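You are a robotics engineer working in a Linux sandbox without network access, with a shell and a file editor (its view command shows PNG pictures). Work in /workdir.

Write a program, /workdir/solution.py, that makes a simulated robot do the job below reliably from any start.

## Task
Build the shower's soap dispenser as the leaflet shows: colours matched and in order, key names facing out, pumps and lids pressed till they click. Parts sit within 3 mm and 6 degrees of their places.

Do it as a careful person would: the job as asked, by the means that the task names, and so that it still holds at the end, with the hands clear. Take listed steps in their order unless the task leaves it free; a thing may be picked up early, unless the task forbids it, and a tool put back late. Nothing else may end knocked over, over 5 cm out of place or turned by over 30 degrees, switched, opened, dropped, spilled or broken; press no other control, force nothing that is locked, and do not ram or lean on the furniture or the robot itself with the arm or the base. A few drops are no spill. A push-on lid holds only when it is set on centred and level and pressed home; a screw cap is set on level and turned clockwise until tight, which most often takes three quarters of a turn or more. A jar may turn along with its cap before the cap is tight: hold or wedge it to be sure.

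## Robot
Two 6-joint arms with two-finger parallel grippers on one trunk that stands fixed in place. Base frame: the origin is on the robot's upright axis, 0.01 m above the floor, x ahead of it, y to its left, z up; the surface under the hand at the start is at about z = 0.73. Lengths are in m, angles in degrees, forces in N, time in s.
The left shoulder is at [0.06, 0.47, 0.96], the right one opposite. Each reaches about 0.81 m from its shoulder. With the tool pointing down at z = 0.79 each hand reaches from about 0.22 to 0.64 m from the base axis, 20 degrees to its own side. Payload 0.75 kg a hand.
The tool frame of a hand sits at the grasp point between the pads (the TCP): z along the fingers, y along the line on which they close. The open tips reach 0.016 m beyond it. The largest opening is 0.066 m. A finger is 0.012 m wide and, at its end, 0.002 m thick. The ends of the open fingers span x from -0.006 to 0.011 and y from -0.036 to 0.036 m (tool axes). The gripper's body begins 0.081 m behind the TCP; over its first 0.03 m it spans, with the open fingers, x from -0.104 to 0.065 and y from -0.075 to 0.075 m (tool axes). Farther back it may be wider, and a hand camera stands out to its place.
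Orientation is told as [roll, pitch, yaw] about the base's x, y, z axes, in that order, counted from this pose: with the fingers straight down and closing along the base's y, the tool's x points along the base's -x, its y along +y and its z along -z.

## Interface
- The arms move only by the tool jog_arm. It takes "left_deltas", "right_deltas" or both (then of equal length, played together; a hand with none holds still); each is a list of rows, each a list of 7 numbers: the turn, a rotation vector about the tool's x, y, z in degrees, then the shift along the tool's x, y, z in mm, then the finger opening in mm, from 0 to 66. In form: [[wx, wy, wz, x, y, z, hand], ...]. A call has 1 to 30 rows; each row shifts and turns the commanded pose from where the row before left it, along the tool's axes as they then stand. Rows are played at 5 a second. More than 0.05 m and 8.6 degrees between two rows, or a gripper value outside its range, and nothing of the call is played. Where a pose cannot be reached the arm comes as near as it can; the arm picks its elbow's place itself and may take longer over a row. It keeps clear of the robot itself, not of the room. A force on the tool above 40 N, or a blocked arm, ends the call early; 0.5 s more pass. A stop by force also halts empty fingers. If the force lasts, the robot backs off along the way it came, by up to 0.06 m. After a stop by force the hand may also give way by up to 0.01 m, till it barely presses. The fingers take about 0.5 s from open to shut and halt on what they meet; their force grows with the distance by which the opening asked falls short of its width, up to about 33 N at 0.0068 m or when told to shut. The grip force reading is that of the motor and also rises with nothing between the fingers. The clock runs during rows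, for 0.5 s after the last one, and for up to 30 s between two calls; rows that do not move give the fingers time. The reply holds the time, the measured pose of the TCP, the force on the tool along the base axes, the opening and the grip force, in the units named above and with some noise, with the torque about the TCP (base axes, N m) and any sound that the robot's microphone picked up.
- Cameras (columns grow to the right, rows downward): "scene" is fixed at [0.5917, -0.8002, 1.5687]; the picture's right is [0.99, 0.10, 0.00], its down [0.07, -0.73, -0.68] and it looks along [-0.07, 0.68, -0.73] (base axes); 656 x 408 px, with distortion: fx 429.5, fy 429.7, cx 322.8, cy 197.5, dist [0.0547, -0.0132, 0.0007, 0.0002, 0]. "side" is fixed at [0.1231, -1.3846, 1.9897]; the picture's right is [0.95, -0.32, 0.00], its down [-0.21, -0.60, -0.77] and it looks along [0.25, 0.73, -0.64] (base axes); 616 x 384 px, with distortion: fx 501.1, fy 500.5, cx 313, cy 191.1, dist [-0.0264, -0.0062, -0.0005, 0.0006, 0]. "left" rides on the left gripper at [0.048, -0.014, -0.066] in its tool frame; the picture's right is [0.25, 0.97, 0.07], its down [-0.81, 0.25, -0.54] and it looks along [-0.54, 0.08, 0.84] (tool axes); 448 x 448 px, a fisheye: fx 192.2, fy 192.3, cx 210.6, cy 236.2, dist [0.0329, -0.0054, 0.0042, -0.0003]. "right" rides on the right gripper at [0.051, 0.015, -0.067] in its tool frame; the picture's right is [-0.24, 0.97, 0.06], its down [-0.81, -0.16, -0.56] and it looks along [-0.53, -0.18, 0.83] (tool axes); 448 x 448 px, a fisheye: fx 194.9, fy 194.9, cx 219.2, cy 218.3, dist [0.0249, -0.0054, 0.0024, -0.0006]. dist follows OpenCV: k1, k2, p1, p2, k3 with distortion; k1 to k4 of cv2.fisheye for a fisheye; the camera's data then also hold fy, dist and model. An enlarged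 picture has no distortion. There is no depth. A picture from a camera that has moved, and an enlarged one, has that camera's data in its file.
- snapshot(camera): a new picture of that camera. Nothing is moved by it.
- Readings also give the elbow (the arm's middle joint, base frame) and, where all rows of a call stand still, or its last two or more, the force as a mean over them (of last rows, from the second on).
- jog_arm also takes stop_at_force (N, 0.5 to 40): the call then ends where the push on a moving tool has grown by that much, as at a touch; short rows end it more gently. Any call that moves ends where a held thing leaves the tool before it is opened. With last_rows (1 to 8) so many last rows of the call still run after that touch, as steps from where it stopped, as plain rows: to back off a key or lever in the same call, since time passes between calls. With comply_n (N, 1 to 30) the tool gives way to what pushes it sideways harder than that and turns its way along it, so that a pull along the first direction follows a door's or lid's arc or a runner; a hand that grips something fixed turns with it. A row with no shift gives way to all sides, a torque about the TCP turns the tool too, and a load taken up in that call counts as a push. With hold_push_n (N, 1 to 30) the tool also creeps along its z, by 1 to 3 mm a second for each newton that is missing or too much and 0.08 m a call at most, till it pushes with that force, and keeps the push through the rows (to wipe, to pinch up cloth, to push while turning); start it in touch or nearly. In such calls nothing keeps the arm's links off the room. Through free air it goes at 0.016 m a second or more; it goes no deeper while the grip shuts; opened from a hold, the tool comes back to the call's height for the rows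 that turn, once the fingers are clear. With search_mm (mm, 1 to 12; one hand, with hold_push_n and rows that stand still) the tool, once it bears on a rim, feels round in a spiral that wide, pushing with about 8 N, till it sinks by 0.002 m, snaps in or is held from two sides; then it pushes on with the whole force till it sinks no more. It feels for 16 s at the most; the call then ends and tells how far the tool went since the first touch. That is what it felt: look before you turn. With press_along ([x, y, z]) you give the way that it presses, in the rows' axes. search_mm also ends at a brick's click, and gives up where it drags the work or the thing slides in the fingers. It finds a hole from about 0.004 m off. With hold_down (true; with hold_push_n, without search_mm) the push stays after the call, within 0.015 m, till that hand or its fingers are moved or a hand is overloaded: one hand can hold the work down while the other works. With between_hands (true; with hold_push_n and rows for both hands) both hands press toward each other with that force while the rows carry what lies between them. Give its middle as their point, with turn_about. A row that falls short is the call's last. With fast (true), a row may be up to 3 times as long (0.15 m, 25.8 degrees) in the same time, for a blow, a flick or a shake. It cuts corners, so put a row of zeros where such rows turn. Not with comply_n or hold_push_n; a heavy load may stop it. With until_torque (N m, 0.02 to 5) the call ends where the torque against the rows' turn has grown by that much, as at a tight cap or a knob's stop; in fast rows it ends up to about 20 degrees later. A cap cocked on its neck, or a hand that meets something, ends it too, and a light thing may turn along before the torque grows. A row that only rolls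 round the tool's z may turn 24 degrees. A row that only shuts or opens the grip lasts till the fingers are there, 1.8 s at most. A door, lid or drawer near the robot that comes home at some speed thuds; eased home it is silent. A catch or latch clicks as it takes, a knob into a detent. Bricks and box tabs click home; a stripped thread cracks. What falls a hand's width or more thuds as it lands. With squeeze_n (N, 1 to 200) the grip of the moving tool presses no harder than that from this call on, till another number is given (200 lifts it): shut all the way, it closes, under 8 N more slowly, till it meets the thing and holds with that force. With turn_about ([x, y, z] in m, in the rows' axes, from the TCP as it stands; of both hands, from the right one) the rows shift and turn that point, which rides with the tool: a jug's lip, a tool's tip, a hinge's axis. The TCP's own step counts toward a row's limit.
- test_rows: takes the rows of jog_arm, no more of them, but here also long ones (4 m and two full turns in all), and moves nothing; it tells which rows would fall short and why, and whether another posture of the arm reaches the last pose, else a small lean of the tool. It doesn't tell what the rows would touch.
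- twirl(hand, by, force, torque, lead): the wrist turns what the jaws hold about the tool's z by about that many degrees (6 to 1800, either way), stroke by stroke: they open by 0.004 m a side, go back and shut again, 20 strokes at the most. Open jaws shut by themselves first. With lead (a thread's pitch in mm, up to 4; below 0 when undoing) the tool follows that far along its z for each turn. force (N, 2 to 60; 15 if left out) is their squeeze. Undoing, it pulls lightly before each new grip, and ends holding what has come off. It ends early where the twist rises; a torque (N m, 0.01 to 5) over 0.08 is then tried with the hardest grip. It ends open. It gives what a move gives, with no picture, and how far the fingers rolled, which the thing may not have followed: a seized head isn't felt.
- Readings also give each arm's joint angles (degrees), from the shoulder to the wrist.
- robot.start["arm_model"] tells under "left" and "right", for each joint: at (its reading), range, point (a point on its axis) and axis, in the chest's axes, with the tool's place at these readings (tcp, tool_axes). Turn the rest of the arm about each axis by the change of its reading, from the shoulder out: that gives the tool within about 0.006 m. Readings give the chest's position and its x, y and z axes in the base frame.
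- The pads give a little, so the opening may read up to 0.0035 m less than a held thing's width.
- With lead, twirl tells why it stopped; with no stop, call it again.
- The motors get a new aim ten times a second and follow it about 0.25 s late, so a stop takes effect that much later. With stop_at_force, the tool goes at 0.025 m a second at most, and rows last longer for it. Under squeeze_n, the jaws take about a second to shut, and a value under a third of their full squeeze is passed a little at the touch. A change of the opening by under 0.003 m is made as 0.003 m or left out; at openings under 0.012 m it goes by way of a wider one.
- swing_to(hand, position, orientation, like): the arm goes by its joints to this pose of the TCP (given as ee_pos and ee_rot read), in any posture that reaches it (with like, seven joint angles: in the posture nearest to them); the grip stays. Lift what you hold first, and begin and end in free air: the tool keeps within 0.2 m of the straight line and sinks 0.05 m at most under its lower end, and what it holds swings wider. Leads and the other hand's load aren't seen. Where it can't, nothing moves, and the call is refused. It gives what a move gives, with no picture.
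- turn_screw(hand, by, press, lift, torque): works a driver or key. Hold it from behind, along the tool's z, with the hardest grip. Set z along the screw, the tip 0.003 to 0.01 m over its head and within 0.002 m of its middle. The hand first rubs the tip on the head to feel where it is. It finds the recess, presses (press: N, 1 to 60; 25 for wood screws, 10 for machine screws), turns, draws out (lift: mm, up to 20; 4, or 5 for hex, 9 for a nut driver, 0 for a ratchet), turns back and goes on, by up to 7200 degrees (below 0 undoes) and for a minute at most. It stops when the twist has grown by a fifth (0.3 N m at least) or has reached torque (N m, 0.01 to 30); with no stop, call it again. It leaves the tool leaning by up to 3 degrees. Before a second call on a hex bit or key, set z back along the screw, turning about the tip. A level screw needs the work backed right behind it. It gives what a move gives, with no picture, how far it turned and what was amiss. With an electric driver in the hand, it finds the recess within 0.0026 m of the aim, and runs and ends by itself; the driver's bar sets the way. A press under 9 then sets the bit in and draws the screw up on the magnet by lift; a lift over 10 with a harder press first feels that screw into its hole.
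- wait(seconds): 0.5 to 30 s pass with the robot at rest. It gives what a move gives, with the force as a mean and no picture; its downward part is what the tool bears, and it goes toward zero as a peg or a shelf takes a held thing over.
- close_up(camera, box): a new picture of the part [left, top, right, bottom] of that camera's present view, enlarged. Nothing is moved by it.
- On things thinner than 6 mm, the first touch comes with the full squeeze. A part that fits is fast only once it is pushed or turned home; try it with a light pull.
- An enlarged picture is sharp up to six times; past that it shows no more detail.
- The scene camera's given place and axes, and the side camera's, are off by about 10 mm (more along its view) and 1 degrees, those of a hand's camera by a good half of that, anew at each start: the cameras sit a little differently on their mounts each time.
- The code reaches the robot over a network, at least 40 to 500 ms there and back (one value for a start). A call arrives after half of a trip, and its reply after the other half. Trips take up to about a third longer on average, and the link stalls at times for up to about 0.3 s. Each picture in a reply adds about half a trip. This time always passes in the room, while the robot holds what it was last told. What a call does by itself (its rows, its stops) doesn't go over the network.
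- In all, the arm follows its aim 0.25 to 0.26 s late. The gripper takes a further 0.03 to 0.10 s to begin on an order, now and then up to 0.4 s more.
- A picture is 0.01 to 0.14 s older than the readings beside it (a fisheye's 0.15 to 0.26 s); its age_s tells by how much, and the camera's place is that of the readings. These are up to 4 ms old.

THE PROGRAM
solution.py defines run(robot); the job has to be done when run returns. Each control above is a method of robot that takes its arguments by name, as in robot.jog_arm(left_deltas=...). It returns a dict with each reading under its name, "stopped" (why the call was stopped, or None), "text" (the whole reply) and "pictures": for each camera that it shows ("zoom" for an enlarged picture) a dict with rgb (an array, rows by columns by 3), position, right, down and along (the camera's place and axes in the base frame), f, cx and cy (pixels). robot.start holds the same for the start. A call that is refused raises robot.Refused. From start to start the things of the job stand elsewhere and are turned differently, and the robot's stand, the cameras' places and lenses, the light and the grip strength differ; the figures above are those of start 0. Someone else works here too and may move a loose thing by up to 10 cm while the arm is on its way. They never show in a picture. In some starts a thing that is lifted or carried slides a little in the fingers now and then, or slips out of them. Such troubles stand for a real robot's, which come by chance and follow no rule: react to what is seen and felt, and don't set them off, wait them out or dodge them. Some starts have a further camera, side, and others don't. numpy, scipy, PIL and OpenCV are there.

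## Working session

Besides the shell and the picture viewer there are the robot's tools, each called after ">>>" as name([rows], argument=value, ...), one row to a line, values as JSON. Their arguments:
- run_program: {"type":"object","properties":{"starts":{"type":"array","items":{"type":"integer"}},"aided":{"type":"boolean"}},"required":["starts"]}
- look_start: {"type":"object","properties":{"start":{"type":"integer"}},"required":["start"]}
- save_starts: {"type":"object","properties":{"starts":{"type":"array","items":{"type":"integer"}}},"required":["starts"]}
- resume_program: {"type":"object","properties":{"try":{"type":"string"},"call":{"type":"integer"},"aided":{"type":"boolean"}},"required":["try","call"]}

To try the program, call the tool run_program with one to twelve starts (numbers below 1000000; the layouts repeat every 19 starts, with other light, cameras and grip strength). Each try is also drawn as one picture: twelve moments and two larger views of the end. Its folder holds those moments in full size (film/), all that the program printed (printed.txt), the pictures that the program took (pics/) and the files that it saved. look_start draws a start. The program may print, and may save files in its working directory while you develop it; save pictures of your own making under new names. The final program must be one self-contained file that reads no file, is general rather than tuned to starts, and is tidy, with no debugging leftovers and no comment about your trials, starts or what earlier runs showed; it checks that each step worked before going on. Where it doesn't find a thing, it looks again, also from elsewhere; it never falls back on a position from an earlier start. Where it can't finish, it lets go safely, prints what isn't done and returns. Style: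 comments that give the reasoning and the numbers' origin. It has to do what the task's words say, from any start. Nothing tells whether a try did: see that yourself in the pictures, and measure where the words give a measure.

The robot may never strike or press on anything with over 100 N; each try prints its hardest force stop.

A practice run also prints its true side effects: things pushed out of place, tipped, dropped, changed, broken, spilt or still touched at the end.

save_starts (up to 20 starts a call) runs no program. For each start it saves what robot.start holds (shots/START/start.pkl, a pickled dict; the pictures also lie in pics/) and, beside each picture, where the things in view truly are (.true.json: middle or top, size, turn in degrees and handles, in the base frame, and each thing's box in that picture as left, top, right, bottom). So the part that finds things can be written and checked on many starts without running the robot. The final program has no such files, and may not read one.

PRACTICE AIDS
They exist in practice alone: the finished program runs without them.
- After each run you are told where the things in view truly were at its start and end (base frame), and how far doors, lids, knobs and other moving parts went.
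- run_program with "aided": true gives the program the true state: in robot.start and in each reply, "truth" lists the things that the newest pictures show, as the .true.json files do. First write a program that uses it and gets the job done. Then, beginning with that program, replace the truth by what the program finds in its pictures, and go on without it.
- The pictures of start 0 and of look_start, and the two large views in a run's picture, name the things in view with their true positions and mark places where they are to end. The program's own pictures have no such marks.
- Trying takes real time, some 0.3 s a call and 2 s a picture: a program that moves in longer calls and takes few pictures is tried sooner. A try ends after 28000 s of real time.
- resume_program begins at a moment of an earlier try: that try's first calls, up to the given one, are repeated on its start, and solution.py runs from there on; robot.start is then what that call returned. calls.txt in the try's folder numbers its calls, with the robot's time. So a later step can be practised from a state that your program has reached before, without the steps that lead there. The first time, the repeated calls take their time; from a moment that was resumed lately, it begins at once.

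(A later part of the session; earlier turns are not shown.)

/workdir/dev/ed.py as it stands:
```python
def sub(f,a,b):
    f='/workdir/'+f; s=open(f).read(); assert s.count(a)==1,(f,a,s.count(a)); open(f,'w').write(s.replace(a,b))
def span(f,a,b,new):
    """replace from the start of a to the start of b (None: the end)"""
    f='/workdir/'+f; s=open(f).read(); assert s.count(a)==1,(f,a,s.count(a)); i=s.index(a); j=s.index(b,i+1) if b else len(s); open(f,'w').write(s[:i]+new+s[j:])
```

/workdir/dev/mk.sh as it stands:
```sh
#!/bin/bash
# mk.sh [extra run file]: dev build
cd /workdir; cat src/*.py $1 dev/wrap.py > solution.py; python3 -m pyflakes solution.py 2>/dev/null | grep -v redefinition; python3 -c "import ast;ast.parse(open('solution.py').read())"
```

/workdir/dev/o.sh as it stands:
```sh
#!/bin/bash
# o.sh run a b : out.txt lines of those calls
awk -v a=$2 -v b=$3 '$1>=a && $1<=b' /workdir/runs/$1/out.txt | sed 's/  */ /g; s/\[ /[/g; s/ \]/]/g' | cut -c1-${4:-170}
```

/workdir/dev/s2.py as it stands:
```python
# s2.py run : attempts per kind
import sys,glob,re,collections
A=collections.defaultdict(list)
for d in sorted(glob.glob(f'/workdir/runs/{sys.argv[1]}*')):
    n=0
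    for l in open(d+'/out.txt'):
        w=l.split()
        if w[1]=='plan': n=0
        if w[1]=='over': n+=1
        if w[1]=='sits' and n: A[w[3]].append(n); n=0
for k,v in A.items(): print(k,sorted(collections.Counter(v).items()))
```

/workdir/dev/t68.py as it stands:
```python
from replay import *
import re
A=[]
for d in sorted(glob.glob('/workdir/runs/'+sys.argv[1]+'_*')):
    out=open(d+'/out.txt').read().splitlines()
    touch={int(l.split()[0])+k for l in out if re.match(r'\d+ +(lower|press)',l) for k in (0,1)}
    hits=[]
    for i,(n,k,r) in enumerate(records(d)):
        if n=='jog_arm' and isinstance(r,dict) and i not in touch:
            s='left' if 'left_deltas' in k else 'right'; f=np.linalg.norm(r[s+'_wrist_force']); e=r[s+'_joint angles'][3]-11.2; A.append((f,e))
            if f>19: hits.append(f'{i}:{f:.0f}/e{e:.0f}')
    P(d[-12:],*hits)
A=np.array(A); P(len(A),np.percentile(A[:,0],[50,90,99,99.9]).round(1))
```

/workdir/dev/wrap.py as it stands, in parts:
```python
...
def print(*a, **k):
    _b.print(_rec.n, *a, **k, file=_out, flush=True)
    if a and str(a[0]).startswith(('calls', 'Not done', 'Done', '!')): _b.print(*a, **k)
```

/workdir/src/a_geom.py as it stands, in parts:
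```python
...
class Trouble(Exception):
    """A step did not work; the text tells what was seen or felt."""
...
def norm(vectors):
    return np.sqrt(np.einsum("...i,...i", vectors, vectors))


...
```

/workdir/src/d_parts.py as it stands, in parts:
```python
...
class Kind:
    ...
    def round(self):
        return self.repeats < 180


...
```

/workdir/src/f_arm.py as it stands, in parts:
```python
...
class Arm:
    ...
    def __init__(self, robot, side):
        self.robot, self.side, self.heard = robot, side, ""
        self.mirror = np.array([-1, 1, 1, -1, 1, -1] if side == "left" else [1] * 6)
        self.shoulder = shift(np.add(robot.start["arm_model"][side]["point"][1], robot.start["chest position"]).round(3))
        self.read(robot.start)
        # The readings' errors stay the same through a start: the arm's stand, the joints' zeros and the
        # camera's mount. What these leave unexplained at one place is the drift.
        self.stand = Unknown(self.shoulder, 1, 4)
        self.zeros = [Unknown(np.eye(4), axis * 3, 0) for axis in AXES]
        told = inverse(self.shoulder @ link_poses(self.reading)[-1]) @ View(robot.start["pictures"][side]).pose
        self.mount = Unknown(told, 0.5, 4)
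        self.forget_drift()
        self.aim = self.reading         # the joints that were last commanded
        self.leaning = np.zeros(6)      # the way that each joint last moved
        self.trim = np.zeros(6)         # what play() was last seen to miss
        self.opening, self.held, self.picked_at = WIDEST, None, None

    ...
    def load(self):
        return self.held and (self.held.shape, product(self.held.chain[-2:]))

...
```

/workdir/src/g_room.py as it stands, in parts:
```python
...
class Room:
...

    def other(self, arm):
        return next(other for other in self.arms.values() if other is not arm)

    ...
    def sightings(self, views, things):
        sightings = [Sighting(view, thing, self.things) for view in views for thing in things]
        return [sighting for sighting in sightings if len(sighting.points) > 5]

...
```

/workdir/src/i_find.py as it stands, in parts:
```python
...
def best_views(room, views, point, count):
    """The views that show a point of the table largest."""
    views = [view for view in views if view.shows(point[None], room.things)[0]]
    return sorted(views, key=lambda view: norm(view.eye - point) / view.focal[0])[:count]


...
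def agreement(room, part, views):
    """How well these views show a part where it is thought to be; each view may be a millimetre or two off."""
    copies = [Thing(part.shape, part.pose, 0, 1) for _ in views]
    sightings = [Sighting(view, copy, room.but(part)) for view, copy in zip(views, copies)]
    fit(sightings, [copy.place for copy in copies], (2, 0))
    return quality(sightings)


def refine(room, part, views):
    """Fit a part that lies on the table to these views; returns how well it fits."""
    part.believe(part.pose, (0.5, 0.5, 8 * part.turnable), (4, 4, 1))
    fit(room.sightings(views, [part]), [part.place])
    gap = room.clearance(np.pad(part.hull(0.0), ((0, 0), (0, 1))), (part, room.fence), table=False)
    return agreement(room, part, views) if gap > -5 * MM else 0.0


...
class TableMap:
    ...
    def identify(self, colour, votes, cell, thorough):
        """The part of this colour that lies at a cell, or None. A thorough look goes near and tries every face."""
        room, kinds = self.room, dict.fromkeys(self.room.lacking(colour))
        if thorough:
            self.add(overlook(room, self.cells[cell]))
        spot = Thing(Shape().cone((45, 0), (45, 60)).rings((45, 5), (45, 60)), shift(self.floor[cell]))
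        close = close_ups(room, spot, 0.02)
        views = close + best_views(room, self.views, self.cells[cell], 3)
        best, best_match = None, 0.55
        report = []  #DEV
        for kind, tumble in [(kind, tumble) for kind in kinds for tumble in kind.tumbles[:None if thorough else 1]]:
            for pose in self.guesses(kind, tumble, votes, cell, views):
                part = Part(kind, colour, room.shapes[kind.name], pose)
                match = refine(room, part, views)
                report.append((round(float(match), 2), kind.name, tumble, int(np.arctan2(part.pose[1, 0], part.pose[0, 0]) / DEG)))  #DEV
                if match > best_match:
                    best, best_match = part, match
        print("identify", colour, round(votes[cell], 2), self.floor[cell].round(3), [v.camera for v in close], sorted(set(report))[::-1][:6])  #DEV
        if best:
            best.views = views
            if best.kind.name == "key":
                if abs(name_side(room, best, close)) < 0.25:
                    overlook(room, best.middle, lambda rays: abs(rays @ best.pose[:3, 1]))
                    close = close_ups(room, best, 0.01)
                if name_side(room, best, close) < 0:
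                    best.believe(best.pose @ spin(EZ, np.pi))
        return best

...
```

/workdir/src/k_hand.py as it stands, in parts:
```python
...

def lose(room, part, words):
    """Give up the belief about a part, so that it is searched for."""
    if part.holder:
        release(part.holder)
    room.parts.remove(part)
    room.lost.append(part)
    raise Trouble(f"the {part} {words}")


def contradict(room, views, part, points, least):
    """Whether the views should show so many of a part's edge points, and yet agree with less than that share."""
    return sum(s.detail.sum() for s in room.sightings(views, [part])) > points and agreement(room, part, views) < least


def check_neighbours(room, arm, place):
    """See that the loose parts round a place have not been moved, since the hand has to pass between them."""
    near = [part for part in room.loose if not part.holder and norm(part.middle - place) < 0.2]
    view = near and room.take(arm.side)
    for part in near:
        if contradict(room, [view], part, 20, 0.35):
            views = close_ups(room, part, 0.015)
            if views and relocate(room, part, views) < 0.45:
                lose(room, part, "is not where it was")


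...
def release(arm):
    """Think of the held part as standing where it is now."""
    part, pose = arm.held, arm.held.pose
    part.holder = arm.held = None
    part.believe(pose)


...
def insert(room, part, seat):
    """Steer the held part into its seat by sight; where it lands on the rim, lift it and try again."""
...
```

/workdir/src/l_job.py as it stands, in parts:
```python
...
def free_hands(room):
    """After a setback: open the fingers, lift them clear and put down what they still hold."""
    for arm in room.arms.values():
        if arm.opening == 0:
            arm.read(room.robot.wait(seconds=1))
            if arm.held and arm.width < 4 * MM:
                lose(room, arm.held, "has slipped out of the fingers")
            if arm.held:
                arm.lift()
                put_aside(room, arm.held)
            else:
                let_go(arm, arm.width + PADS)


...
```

View /workdir/pics/a174.png

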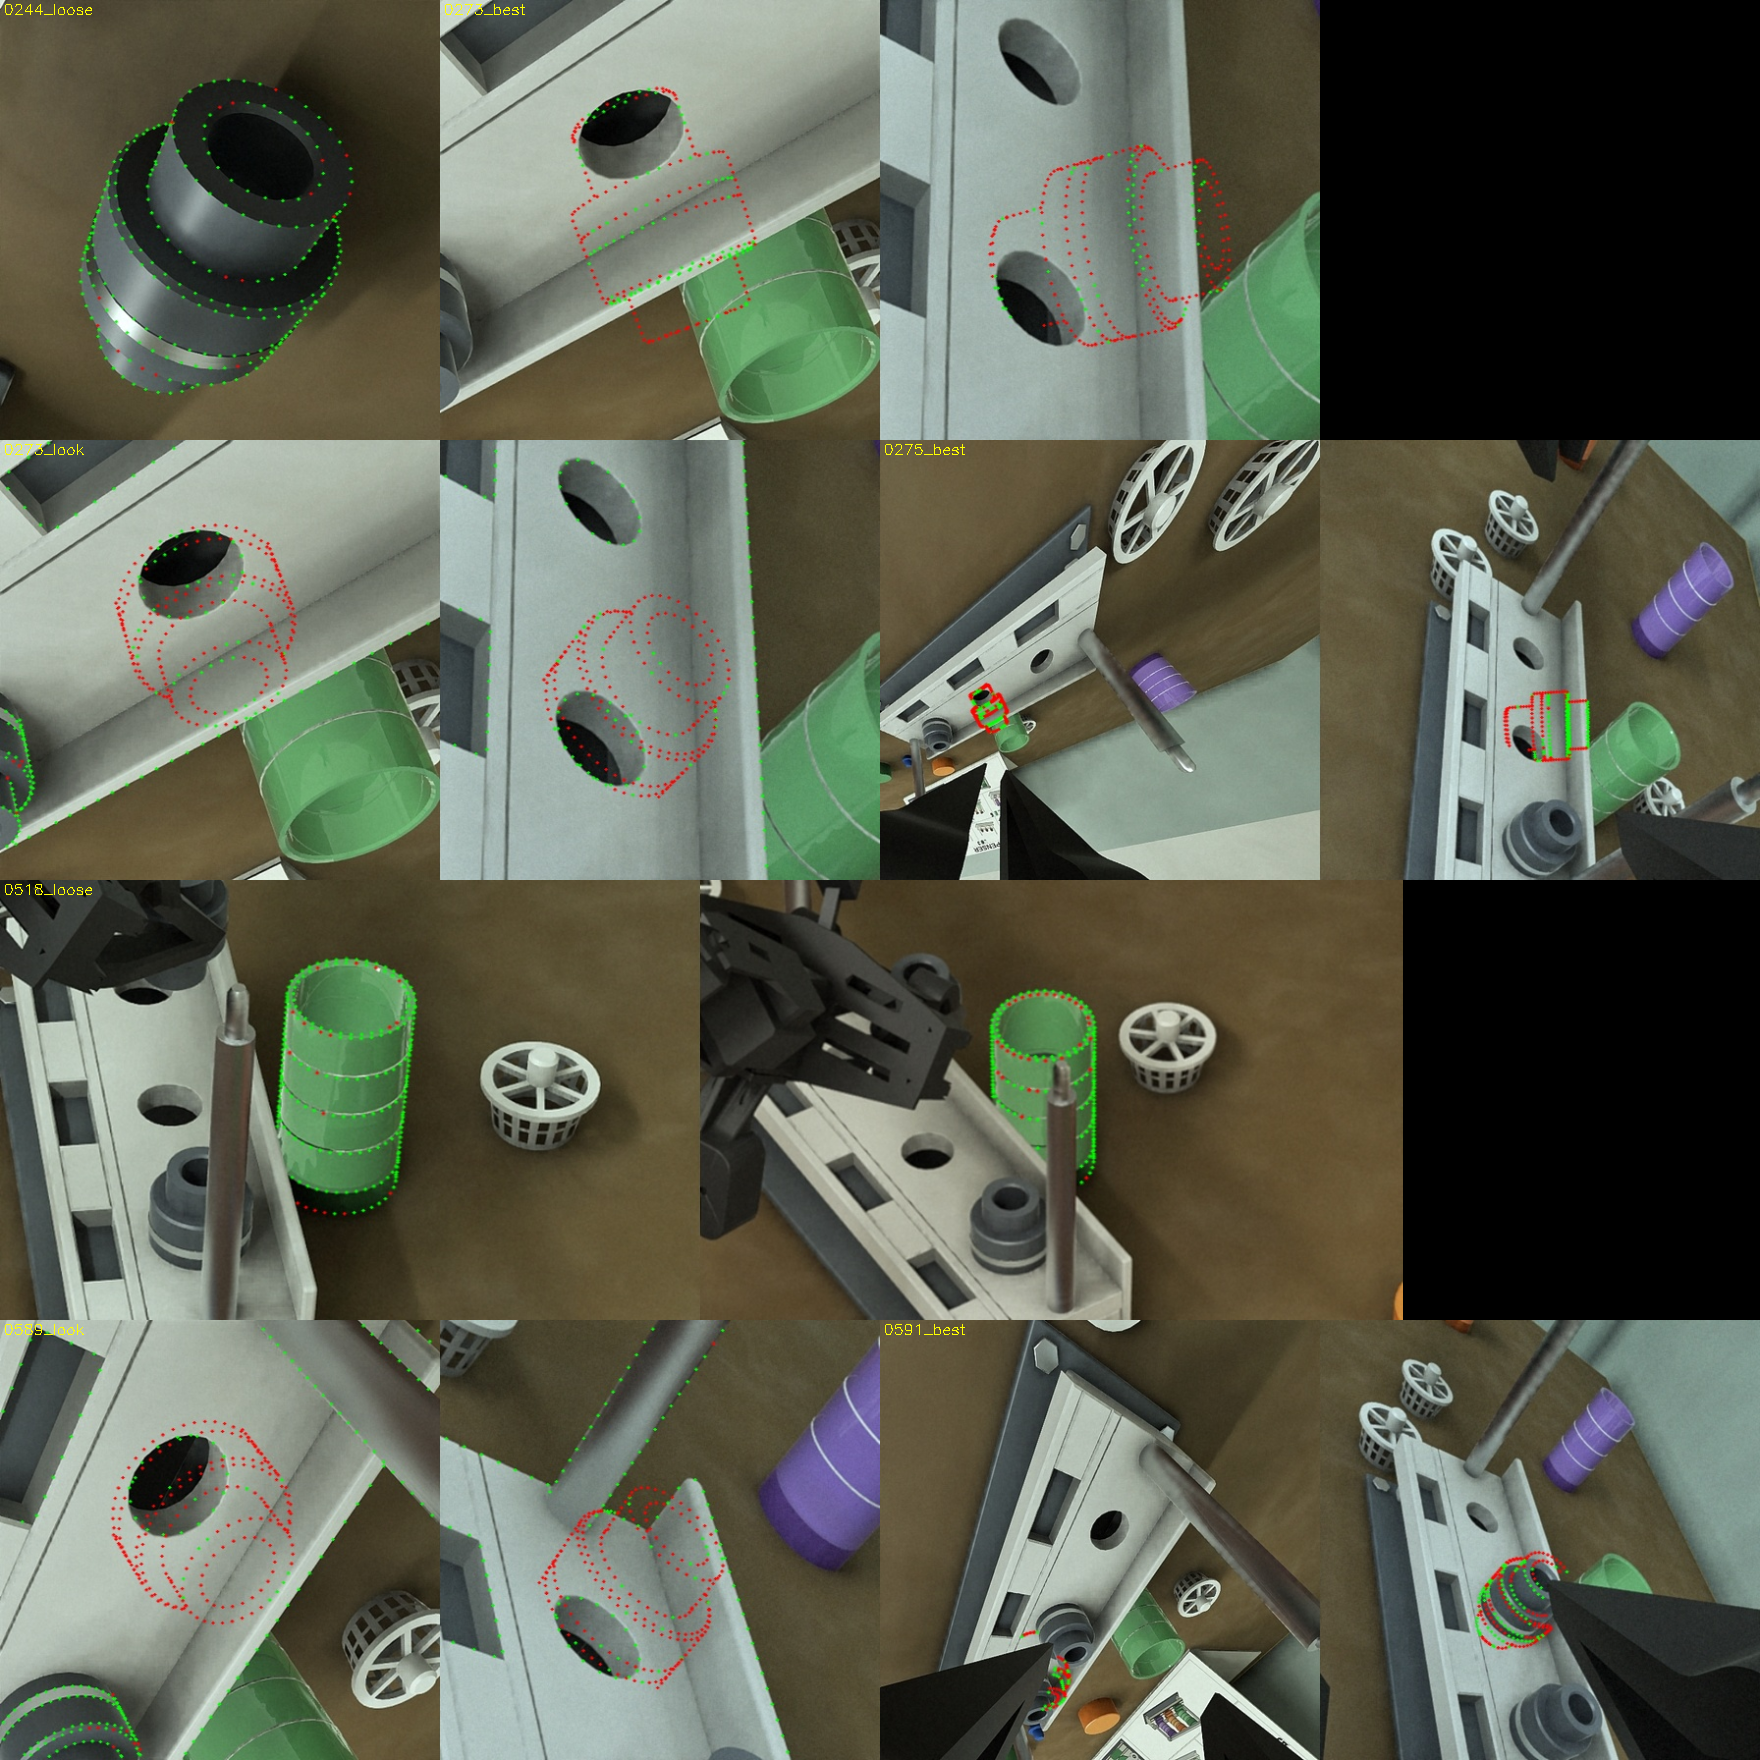

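View /workdir/pics/a180.png

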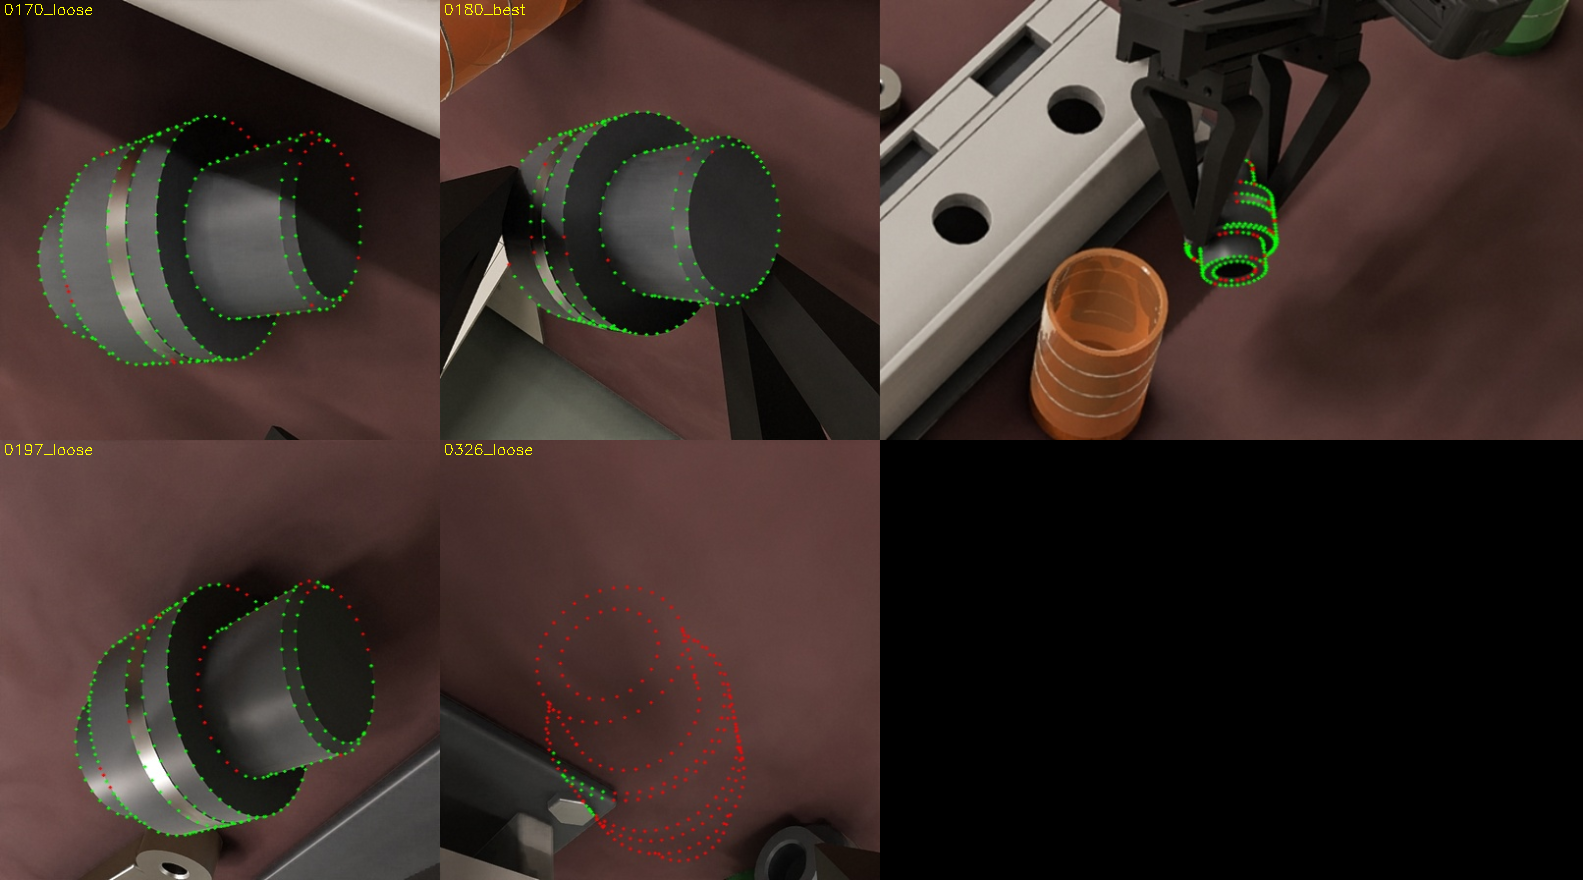

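```bash
cd /workdir && cat > dev/t70.py <<'EOF'
# t70.py run x y z a b: pictures that look most steeply at a point
import sys,glob,json,numpy as np,cv2
d=sys.argv[1]; p=np.array(list(map(float,sys.argv[2:5]))); a,b=map(int,sys.argv[5:7]); res=[]
for f in glob.glob(f'/workdir/runs/{d}/pics/*.json'):
    n=int(f.split('/')[-1].split('_')[0])
    if not a<=n<=b or 'true' in f: continue
    j=json.load(open(f)); e=np.array(j['position']); r=p-e; r/=np.linalg.norm(r)
    c=np.array([r@j['right'],r@j['down'],r@j['along']])
    if c[2]<.5: continue
    if j.get('model')=='fisheye':
        q=np.hypot(*c[:2]); px=c[:2]/q*np.arctan2(q,c[2])*j['f']+[j['cx'],j['cy']]
    else: px=c[:2]/c[2]*j['f']+[j['cx'],j['cy']]
    if (px>10).all() and (px<438).all(): res.append((r[2],f,px,j['f']/np.linalg.norm(p-e)))
res.sort(key=lambda t:t[0]); ims=[]
for s,f,px,k in res[:12]:
    im=cv2.imread(f[:-4]+'png'); w=int(min(.09*k,224))
    im=cv2.resize(cv2.getRectSubPix(im,(2*w,2*w),tuple(map(float,px))),(400,400),interpolation=cv2.INTER_CUBIC); cv2.putText(im,f.split('/')[-1]+' %.2f'%s,(3,14),0,.5,(0,255,255),1); ims.append(im)
while len(ims)%4: ims.append(ims[0]*0)
cv2.imwrite('/workdir/pics/t70.png',np.vstack([np.hstack(ims[i:i+4]) for i in range(0,len(ims),4)])); print(len(res))
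EOF
python dev/t70.py 047_start174 0.502 0.346 0.82 255 2200
```

```text
340
```

View /workdir/pics/t70.png

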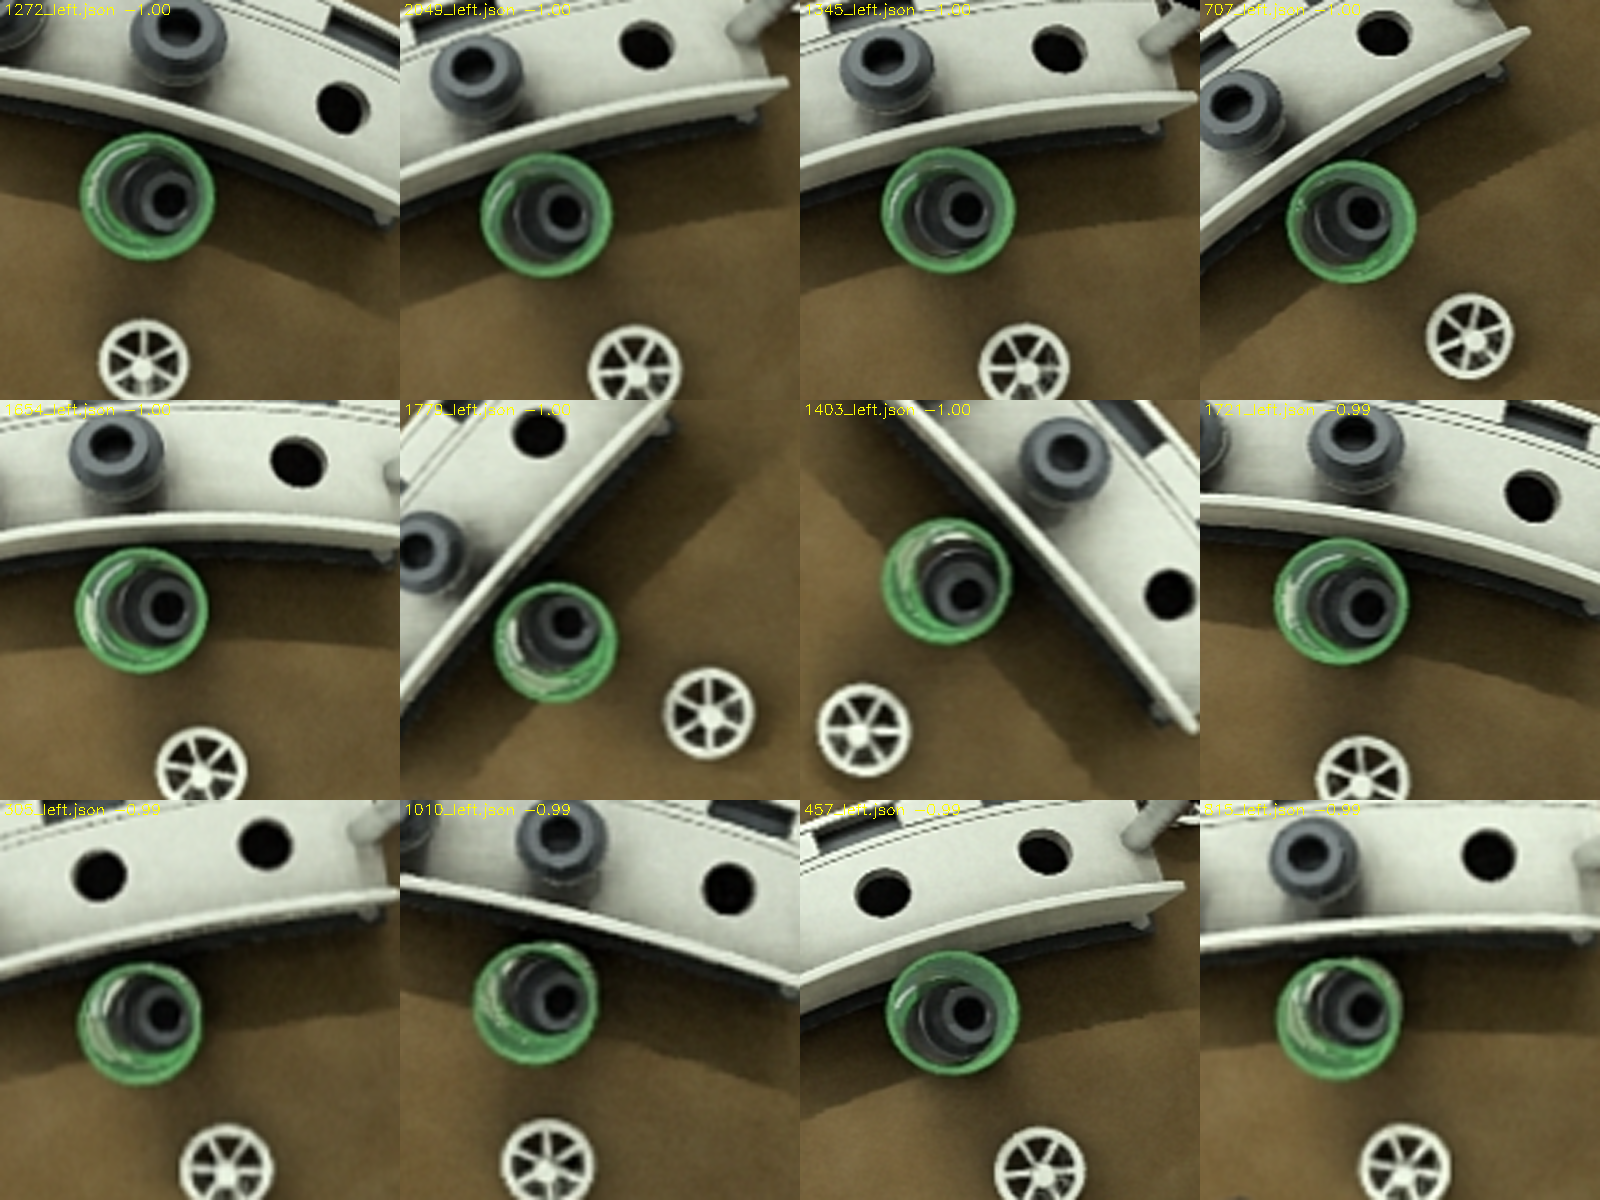

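```bash
cd /workdir && dev/o.sh 047_start169 160 260 170 | head -30; echo; dev/o.sh 047_start169 1095 1175 170 | head -50; python dev/s2.py 047; python dev/t68.py 047
```

```text
161 identify grey 0.93 [0.416 -0.086 0.745] ['right', 'side'] [(0.84, 'strainer', 0, 0)]
161 adjust 0.84 [0.19 0.35 0.4 0.43 0.45 0.45] [array([0. , 0.004, -0.001, 0.002, -0.001, -0.002, 0.]), array([-0.001, 0.005, -0.001, 0.001, 0.001, -0.001, 0.])]
161 plan grey pump 8.2 moves 2 left grip 41 [2.1 0.3]
168 grey pump found [-0.1 0.1 0. -0.7 0.3 -0.5] 0.81
172 grip [0.4 0.4 -0.6] [-0.3 0.3 0.1 1.3 1.1 0.5] -5.6
175 best fit grey pump [0.82 0.82 0.84 0.84 0.84 0.82 0.83] [-1. -7.9 16.8 1.9 -0.8 0.3]
175 plan grey pump 6.9 moves 2 left grip 38 [0. 0.3]
179 hold grey pump 0.86
187 lower [0.1 0.5 -0.1 0.8 1.7 -0.4] [1.7 0.3 1.5]
188 lower [-0. 0.3 -0.1 -0.7 0.5 2.5] [-7.6 0.2 7.]
189 lower [-0.3 0.1 -0. -0.8 0.5 3.3] [-1.5 0.7 10.9]
193 ! Setback: the grey pump did not stay where it was set down 193
210 identify grey 0.95 [0.488 0.511 0.745] ['left', 'scene'] [(0.76, 'pump', 90, 116), (0.49, 'pump', 90, -63), (0.48, 'pump', 90, -63), (0.32, 'pump', 0, 0), (0.31, 'pum
210 plan grey pump 5.1 moves 1 left grip 30 [0.8 2.3]
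216 grey pump found [-0.1 -0. 0. 0.2 0.1 0.3] 0.88
224 grip [-0.4 -0.2 -0.9] [-0. -0.2 0.1 -0.6 -0.1 0.2] -1.7
226 hold grey pump 0.87
231 hold grey pump 0.27
231 best fit grey pump [0.89 0.9 0.87 0.9 0.89 0.89 0.88] [-1.4 0.5 8.9 -0.2 -1.6 -3.3]
242 look [0.2 0. -0. 0.4 1.4 46.2] moved [-0.1 -0. 0. -0. -0. 0.1] [0.8, 0.83] 0.9
247 look [0.6 0.4 0. -1. 0.8 21.6] moved [0.1 0. -0.2 0.1 -0.1 -0.1] [0.8, 0.9] 0.9
253 over [0. -0.1 0.2 -0.9 -0.2 20.4]
254 lower [-0.1 0. -0. 0.2 -0.8 14.6] [0.9 -1.5 2.4]
255 lower [-0.4 0.2 -0.1 -0.8 -0.3 14.5] [-4.3 6.7 5.8]
260 over [-0.3 0.1 0.2 -0.1 0. 18.2]

1095 lower [0.4 0.3 0.2 -0.2 -0.4 11.9] [4.6 8.5 -0.6]
1102 over [-0. 0.3 0. 0.2 -1. 11.6]
1103 lower [1. 0.2 0. -0.3 2.3 12.5] [1.6 1.4 1.8]
1110 over [-0.1 -0.2 0.1 -1.5 -0.1 16.4]
1111 lower [0.2 0.2 0. -0.5 1.3 12.] [4.1 7.7 -0.1]
1114 look [1.8 -0.5 -0. 0.4 2.7 17.7] moved [0.8 -2.4 0. -1.1 0.2 -0.9] [0.75, 0.79] 0.85
1121 over [0.5 -0.2 0.2 -1.1 0.7 20.9]
1121 ! Setback: the right arm cannot go straight on from here 1121
1123 plan green lid 6.8 moves 2 right grip 36 [0. 1.4]
1130 hold green lid 0.61
1130 best fit green lid [0.72 0.87 0.83 0.85 0.84 0.85 0.85] [-6.8 -0.1 5.4 0.3 -1.4 -1.1]
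1138 lower [0. -0.1 -0.2 2.3 -0.8 0.5] [-4.2 -1.7 3.8]
1139 lower [0.5 0. -0.4 2. -0.4 0.4] [-0.8 -2.1 8.9]
1143 plan green lid 3.1 moves 1 left grip 33 [0.4 0.6]
1153 green lid found [-0.1 0. -0. -0.9 -2.1 -0.9] 0.92
1160 grip [0.8 0.5 0.5] [-0.1 -0.5 0.2 2.4 0.5 2.1] -0.9
1162 hold green lid 0.89
1166 hold green lid 0.86
1173 look [-0.3 -0.1 -0. 0.3 0.2 46.6] moved [0.9 -0.5 1.8 -0. -0.1 -0.2] [0.82, 0.87] 0.83
1173 covered grey strainer 176 0.82
pump [(1, 16), (2, 10), (3, 3), (4, 1), (6, 1)]
valve [(1, 16), (2, 7), (3, 1), (4, 2), (6, 1)]
key [(1, 23), (2, 4)]
tank [(1, 23), (2, 3), (3, 1)]
strainer [(1, 26), (2, 1)]
lid [(1, 21), (2, 3), (3, 2), (4, 1)]
bar [(1, 9)]
047_start167
047_start168
047_start169
047_start170
047_start172
047_start173
047_start174
047_start176
047_start177
047_start178
047_start180
7083 [ 5.2 11.3 14.6 16.3]
```

```bash
cd /workdir && cat dev/ed.py; cat dev/go.sh; cat dev/x5.py dev/x6.py dev/x7.py; cp -r src dev/src_bak6
```

```text
def sub(f,a,b):
    f='/workdir/'+f; s=open(f).read(); assert s.count(a)==1,(f,a,s.count(a)); open(f,'w').write(s.replace(a,b))
def span(f,a,b,new):
    """replace from the start of a to the start of b (None: the end)"""
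    f='/workdir/'+f; s=open(f).read(); assert s.count(a)==1,(f,a,s.count(a)); i=s.index(a); j=s.index(b,i+1) if b else len(s); open(f,'w').write(s[:i]+new+s[j:])
#!/bin/bash
echo /workdir/runs/$1/state_$2.z > /workdir/dev/state.txt; ls /workdir/runs/$1/state_$2.z; /workdir/dev/mk.sh ${3:-dev/x5.py}
def _init(room,robot):
    r=restore(open('/workdir/dev/state.txt').read().strip(),robot)
    for arm in r.arms.values(): arm.heard=""
    room.lost=[]; room.failed=[]; room.__dict__.update(r.__dict__); room.shapes={k:s.scaled(room.scale) for k,s in part_shapes().items()}
Room.__init__=_init
def survey(room): pass
def _init(room,robot):
    r=restore(open('/workdir/dev/state.txt').read().strip(),robot)
    for arm in r.arms.values(): arm.heard=""
    room.lost=[]; room.failed=[]; room.__dict__.update(r.__dict__); room.shapes={k:s.scaled(room.scale) for k,s in part_shapes().items()}
Room.__init__=_init
def survey(room): pass
_fit_next=fit_next
def fit_next(room,kind):
    _fit_next(room,kind); keep(room,room.robot); raise room.robot.Refused("test over")
def _init(room,robot):
    r=restore(open('/workdir/dev/state.txt').read().strip(),robot)
    for arm in r.arms.values(): arm.heard=""
    room.lost=[]; room.failed=[]; room.__dict__.update(r.__dict__); room.shapes={k:s.scaled(room.scale) for k,s in part_shapes().items()}
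    room.random=np.random.default_rng()
Room.__init__=_init
def survey(room): pass
_put_aside=put_aside
def put_aside(room,part):
    _put_aside(room,part)
    if part.kind.name=='pump': raise room.robot.Refused("test over")
```

```bash
cd /workdir && python - <<'EOF'
import sys; sys.path.insert(0,'dev')
from ed import *
sub('src/g_room.py','''    def other(self, arm):''','''    def forget(self, part):
        """Give up the belief about a part, so that it is searched for."""
        self.parts.remove(part)
        self.lost.append(part)

    def other(self, arm):''')
span('src/k_hand.py','def lose(','def check_neighbours','''def lose(room, part, words):
    """Break off a step because a part is not where it should be."""
    if part.holder:
        release(part.holder)
    room.forget(part)
    raise Trouble(f"the {part} {words}")


''')
sub('src/i_find.py','def refine(','''def contradict(room, views, part, points, least):
    """Whether the views should show so many of a part's edge points, and yet agree with less than that share."""
    return sum(s.detail.sum() for s in room.sightings(views, [part])) > points and agreement(room, part, views) < least


def refine(''')
sub('src/i_find.py','''        views = close + best_views(room, self.views, self.cells[cell], 3)
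''','''        # What has rolled or been moved here may have pushed a neighbour away.
        for other in room.loose if thorough else ():
            if norm(other.middle - spot.middle) < other.radius + 0.03: print("neighbour", other, round(agreement(room, other, close), 2))  #DEV
            if norm(other.middle - spot.middle) < other.radius + 0.03 and contradict(room, close, other, 40, 0.45):
                room.forget(other)
        views = close + best_views(room, self.views, self.cells[cell], 3)
''')
EOF
dev/go.sh 047_start180 326 dev/x6.py
```

```text
/workdir/runs/047_start180/state_326.z
```

>>> resume_program(try="047_start180", call=326)

```text
start 180: the program ran to its end; ended at 1058 s after 145 calls; force stops 0; side effects: none; picture: runs/048_start180/film.png
truly, at the start (base frame, m): check valve middle [0.555, -0.181, 0.75], turned -29.0 degrees; green push key middle [0.449, 0.326, 0.757], turned 133.0 degrees; green soap tank middle [0.651, 0.248, 0.784], turned 129.0 degrees; filling strainer middle [0.55, -0.459, 0.756], turned 35.0 degrees; check valve middle [0.472, 0.392, 0.75], turned 41.0 degrees; orange push key middle [0.485, -0.246, 0.757], turned 137.0 degrees; orange soap tank middle [0.592, -0.042, 0.784], turned -45.0 degrees; filling strainer middle [0.621, -0.303, 0.756], turned 1.0 degrees; check valve middle [0.413, -0.292, 0.75], turned -4.0 degrees; purple push key middle [0.529, -0.31, 0.757], turned -20.0 degrees; purple soap tank middle [0.685, 0.364, 0.784], turned 95.0 degrees; filling strainer middle [0.54, 0.468, 0.756], turned 60.0 degrees; lock bar middle [0.384, -0.081, 0.745], turned -112.0 degrees; soap pump middle [0.609, 0.031, 0.757], turned 121.0 degrees; green tank lid middle [0.494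, 0.209, 0.752], turned 55.0 degrees; soap pump middle [0.476, -0.43, 0.757], turned 145.0 degrees
truly, at the end (base frame, m): check valve middle [0.555, -0.181, 0.75], turned -29.0 degrees; green push key middle [0.449, 0.326, 0.757], turned 133.0 degrees; green soap tank middle [0.651, 0.248, 0.784], turned 129.0 degrees; filling strainer middle [0.55, -0.459, 0.756], turned 35.0 degrees; check valve middle [0.472, 0.392, 0.75], turned 41.0 degrees; orange push key middle [0.485, -0.246, 0.757], turned 137.0 degrees; orange soap tank middle [0.592, -0.042, 0.784], turned -45.0 degrees; filling strainer middle [0.621, -0.303, 0.756], turned 1.0 degrees; check valve middle [0.413, -0.292, 0.75], turned -4.0 degrees; purple push key middle [0.529, -0.31, 0.757], turned -20.0 degrees; purple soap tank middle [0.685, 0.364, 0.784], turned 95.0 degrees; filling strainer middle [0.54, 0.468, 0.756], turned 60.0 degrees; lock bar middle [0.384, -0.081, 0.745], turned -112.0 degrees; soap pump middle [0.511, -0.022, 0.796], turned 1.0 degrees; green tank lid middle [0.501, 0.219, 0.752], turned 48.0 degrees; soap pump middle [0.522, 0.054, 0.796], turned -148.0 degrees
Not done, since test over. Steps left: valve, key, tank, strainer, lid, bar.
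calls 471 wall 201 in calls 189 cpu 13 clock 1058 MB 197
```

```bash
cd /workdir && dev/o.sh 048_start180 326 500 190 | grep -v "  lower\|  press"
```

```text
346 neighbour green lid 0.13
346 identify grey 0.98 [0.451 0.194 0.736] ['left', 'scene'] [(0.76, 'pump', 90, -7), (0.49, 'pump', 90, 170), (0.48, 'pump', 90, 171), (0.34, 'pump', 0, 0), (0.33, 'pump', 180, 0)]
385 neighbour grey pump 0.86
385 identify green 0.98 [0.499 0.219 0.736] ['left', 'scene'] [(0.91, 'lid', 0, 0), (0.68, 'lid', 180, 0), (0.28, 'lid', 90, -34), (0.23, 'lid', 90, -46), (0.21, 'lid', 90, 162), (0.18, 'lid
385 plan grey pump 7.5 moves 2 left grip 36 [1.5 0.1]
392 grey pump found [0. 0.1 -0. -0.5 1.3 0.4] 0.86
396 grip [-0.6 -0.5 0.6] [0.2 -0.3 -0.2 -1.1 -1.4 0.4] -0.9
398 hold grey pump 0.87
403 hold grey pump 0.93
410 lower [0.1 0.1 0.1 0.4 1.2 0.1] [-1.3 0.2 3.8]
411 lower [0.3 0.3 -0.3 -2.2 -1. -2.8] [-9.7 1.8 8.3]
415 plan grey pump 4.4 moves 1 left grip 5 [0.7 1.6]
422 grey pump found [-0.1 0.2 -0. -0.4 -0.1 -0.1] 0.9
427 grip [0.4 0.1 -0.1] [0. 0.1 -0.2 0.2 0.2 -0.1] -1.6
429 hold grey pump 0.9
433 hold grey pump 0.87
443 look [-0.5 -0.7 -0. 1.7 -0.8 44.] moved [0. 0.9 0.1 0.3 0.3 0.4] [0.9, 0.88] 0.92
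448 look [0.3 0.3 0. 0. 0.4 20.2] moved [0.2 1. 0.1 0.3 0.3 0.4] [0.84, 0.86] 0.91
450 over [0.2 -0. -0.4 0.1 -0.4 18.]
451 lower [-0. 0. -0.1 0. 0.3 10.6] [0.7 -0.3 2.3]
452 lower [-0.1 0. -0.2 -0.2 -0.5 1.3] [-4.2 8.7 4.3]
453 lower [-0.2 0.1 0. -0. -0.5 1.4] [-3.2 5.5 3.3]
454 lower [-0.5 -0.2 0.2 0.2 -1.2 1.] [-12.5 15. 12.]
455 press 10 [1.2 -1.7 12.3] [0.7 -0.6 1.] held
456 press 13 [-1.6 2.8 16.1] [0.3 -0.3 1.] held
457 press 16 [-1.2 1.7 18.3] [0.3 -0.2 1.] held
458 press 19 [-1.2 2.7 21.2] [0.2 -0.1 0.9] held
459 TEXT heard: snap
459 press 22 [-2.1 5.2 25.7] [0.7 -0. 0.2] heard: snap held
465 look [0.1 0.5 0. -0.4 0.1 0.1] moved [-0.2 0.5 0. -0.2 -0.1 0.1] [0.84, 0.81] 0.9
465 sits grey pump [0.1 0.5 0. -0.4 0.1 0.1]
465 Not done, since test over. Steps left: valve, key, tank, strainer, lid, bar.
471 calls 471 wall 201 in calls 189 cpu 13 clock 1058 MB 197
```

```bash
cd /workdir && for r in runs/0{2,3,4}*; do if [ -f $r/out.txt ] && head -1 $r/out.txt | grep -q "^[0-9] \|^[0-9][0-9] "; then s=$(grep -c "slipped out" $r/out.txt); if [ $s -gt 0 ]; then echo $r $(grep "slipped out" $r/out.txt | sed 's/.*Setback: the//; s/has slipped out of the fingers//' | tr '\n' ';') $(grep -o "Done\|Not done" $r/out.txt); fi; fi; done; ls runs | sed 's/_.*//' | uniq -c | awk '$1>3' | tr '\n' ' '
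```

```text
runs/028_start101 grey bar 1407; grey bar 1500; Not done
runs/030_start120 purple key 655; purple lid 1154; purple lid 1463; Not done
runs/030_start121 grey pump 202; grey pump 351; green key 600; green key 729; grey strainer 1086; Done
runs/030_start122 grey pump 223; grey pump 364; Not done
runs/030_start123 grey pump 272; grey strainer 926; grey strainer 965; purple lid 1227; purple lid 1600; Not done
runs/030_start124 grey pump 258; Not done
runs/030_start125 blue valve 359; blue valve 398; blue valve 551; blue valve 662; Not done
runs/030_start126 grey pump 239; grey pump 294; blue valve 808; grey strainer 1277; Not done
runs/030_start127 orange tank 841; Not done
runs/035_start145 blue valve 483; Not done
runs/035_start146 grey bar 1104; Done
runs/037_start151 orange tank 830; Done
runs/037_start160 green tank 842; Done
runs/041_start129 grey pump 183; Done
runs/041_start134 grey bar 1115; Done
runs/043_start161 grey pump 365; Not done
runs/047_start174 grey pump 254; Not done
      6 014       7 015       9 020      11 021       8 028      11 029       8 030      11 035      11 037      11 041      11 043      11 047 
```

```bash
cd /workdir && ls dev/x*.py; diff <(cat runs/030_start121/solution.py | sed -n '/^def run(robot)/,/dev wrapper/p' | head -80) /dev/null | head -70; grep -h "Setback\|Not done" runs/035_start145/out.txt | head -14
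```

```text
dev/x1.py
dev/x2.py
dev/x3.py
dev/x4.py
dev/x5.py
dev/x6.py
dev/x7.py
1,41d0
< def run(robot):
<     room = Room(robot)
<     try:
<         survey(room)
<         build(room)
<         print("Done: the dispenser is built.")
<     except (Trouble, robot.Refused) as trouble:
<         left = [kind.name for kind in KINDS if not room.order or open_stations(room, kind)]
<         print(f"Not done, since {trouble}. Steps left: {', '.join(left)}.")
<     for step in (free_hands, free_hands, Room.park_both):
<         with contextlib.suppress(Trouble, robot.Refused):
<             step(room)
<     keep(room, room.robot)  #DEV
< _cmd=Arm.command; _drops={}
< def _command(self,aims,**o):
<     rng=np.random.default_rng(int(abs(self.reading.sum())*1e7)%2**31)
<     if self.held and self.opening==0 and len(aims)>6 and abs(aims[-1]-aims[0]).max()>3*DEG and rng.random()<0.07 and self.held not in _drops and len(_drops)<6:
<         _drops[self.held]=1; k=rng.integers(3,len(aims))
<         _cmd(self,aims[:k]); self.opening=min(self.width+.008,WIDEST); _cmd(self,[self.aim]*4); self.opening=0; _cmd(self,[self.aim]*3)
<         self.fix_aim(); raise Trouble(f"EMULATED slip of {self.held} at {(carry(inverse(_room.base.pose),self.held.middle)/MM).round()}")
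<     _cmd(self,aims,**o)
< Arm.command=_command
< _build=build
< def build(room):
<     global _room
<     _room=room; _build(room)
< 
< 
< # ---- dev wrapper
< def run(robot):
<     global _rec
<     _rec = r = _Rec(robot); t = _tm.time()
<     try: _run(r)
<     finally:
<         import resource
<         print('calls', r.n, 'wall %.0f in calls %.0f cpu %.0f clock %.0f MB %d' % (_tm.time() - t, r.wall, _tm.process_time(), r.clock, resource.getrusage(0).ru_maxrss / 1000))
< import builtins as _b
< _out = open('out.txt', 'w')
< def print(*a, **k):
<     _b.print(_rec.n, *a, **k, file=_out, flush=True)
<     if a and str(a[0]).startswith(('calls', 'Not done', 'Done', '!')): _b.print(*a, **k)
482 ! Setback: the left arm was stopped: stopped in row 5 (left hand): the held thing left the tool; the commanded pose is now the measured one 482
483 ! Setback: the blue valve has slipped out of the fingers 483
718 ! Setback: no further valve is to be seen 718
787 ! Setback: no further valve is to be seen 787
854 ! Setback: no further valve is to be seen 854
925 ! Setback: no further valve is to be seen 925
995 ! Setback: no further valve is to be seen 995
1067 ! Setback: no further valve is to be seen 1067
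1136 ! Setback: no further valve is to be seen 1136
1207 ! Setback: no further valve is to be seen 1207
1207 Not done, since no further valve is to be seen. Steps left: valve, key, tank, strainer, lid, bar.
```

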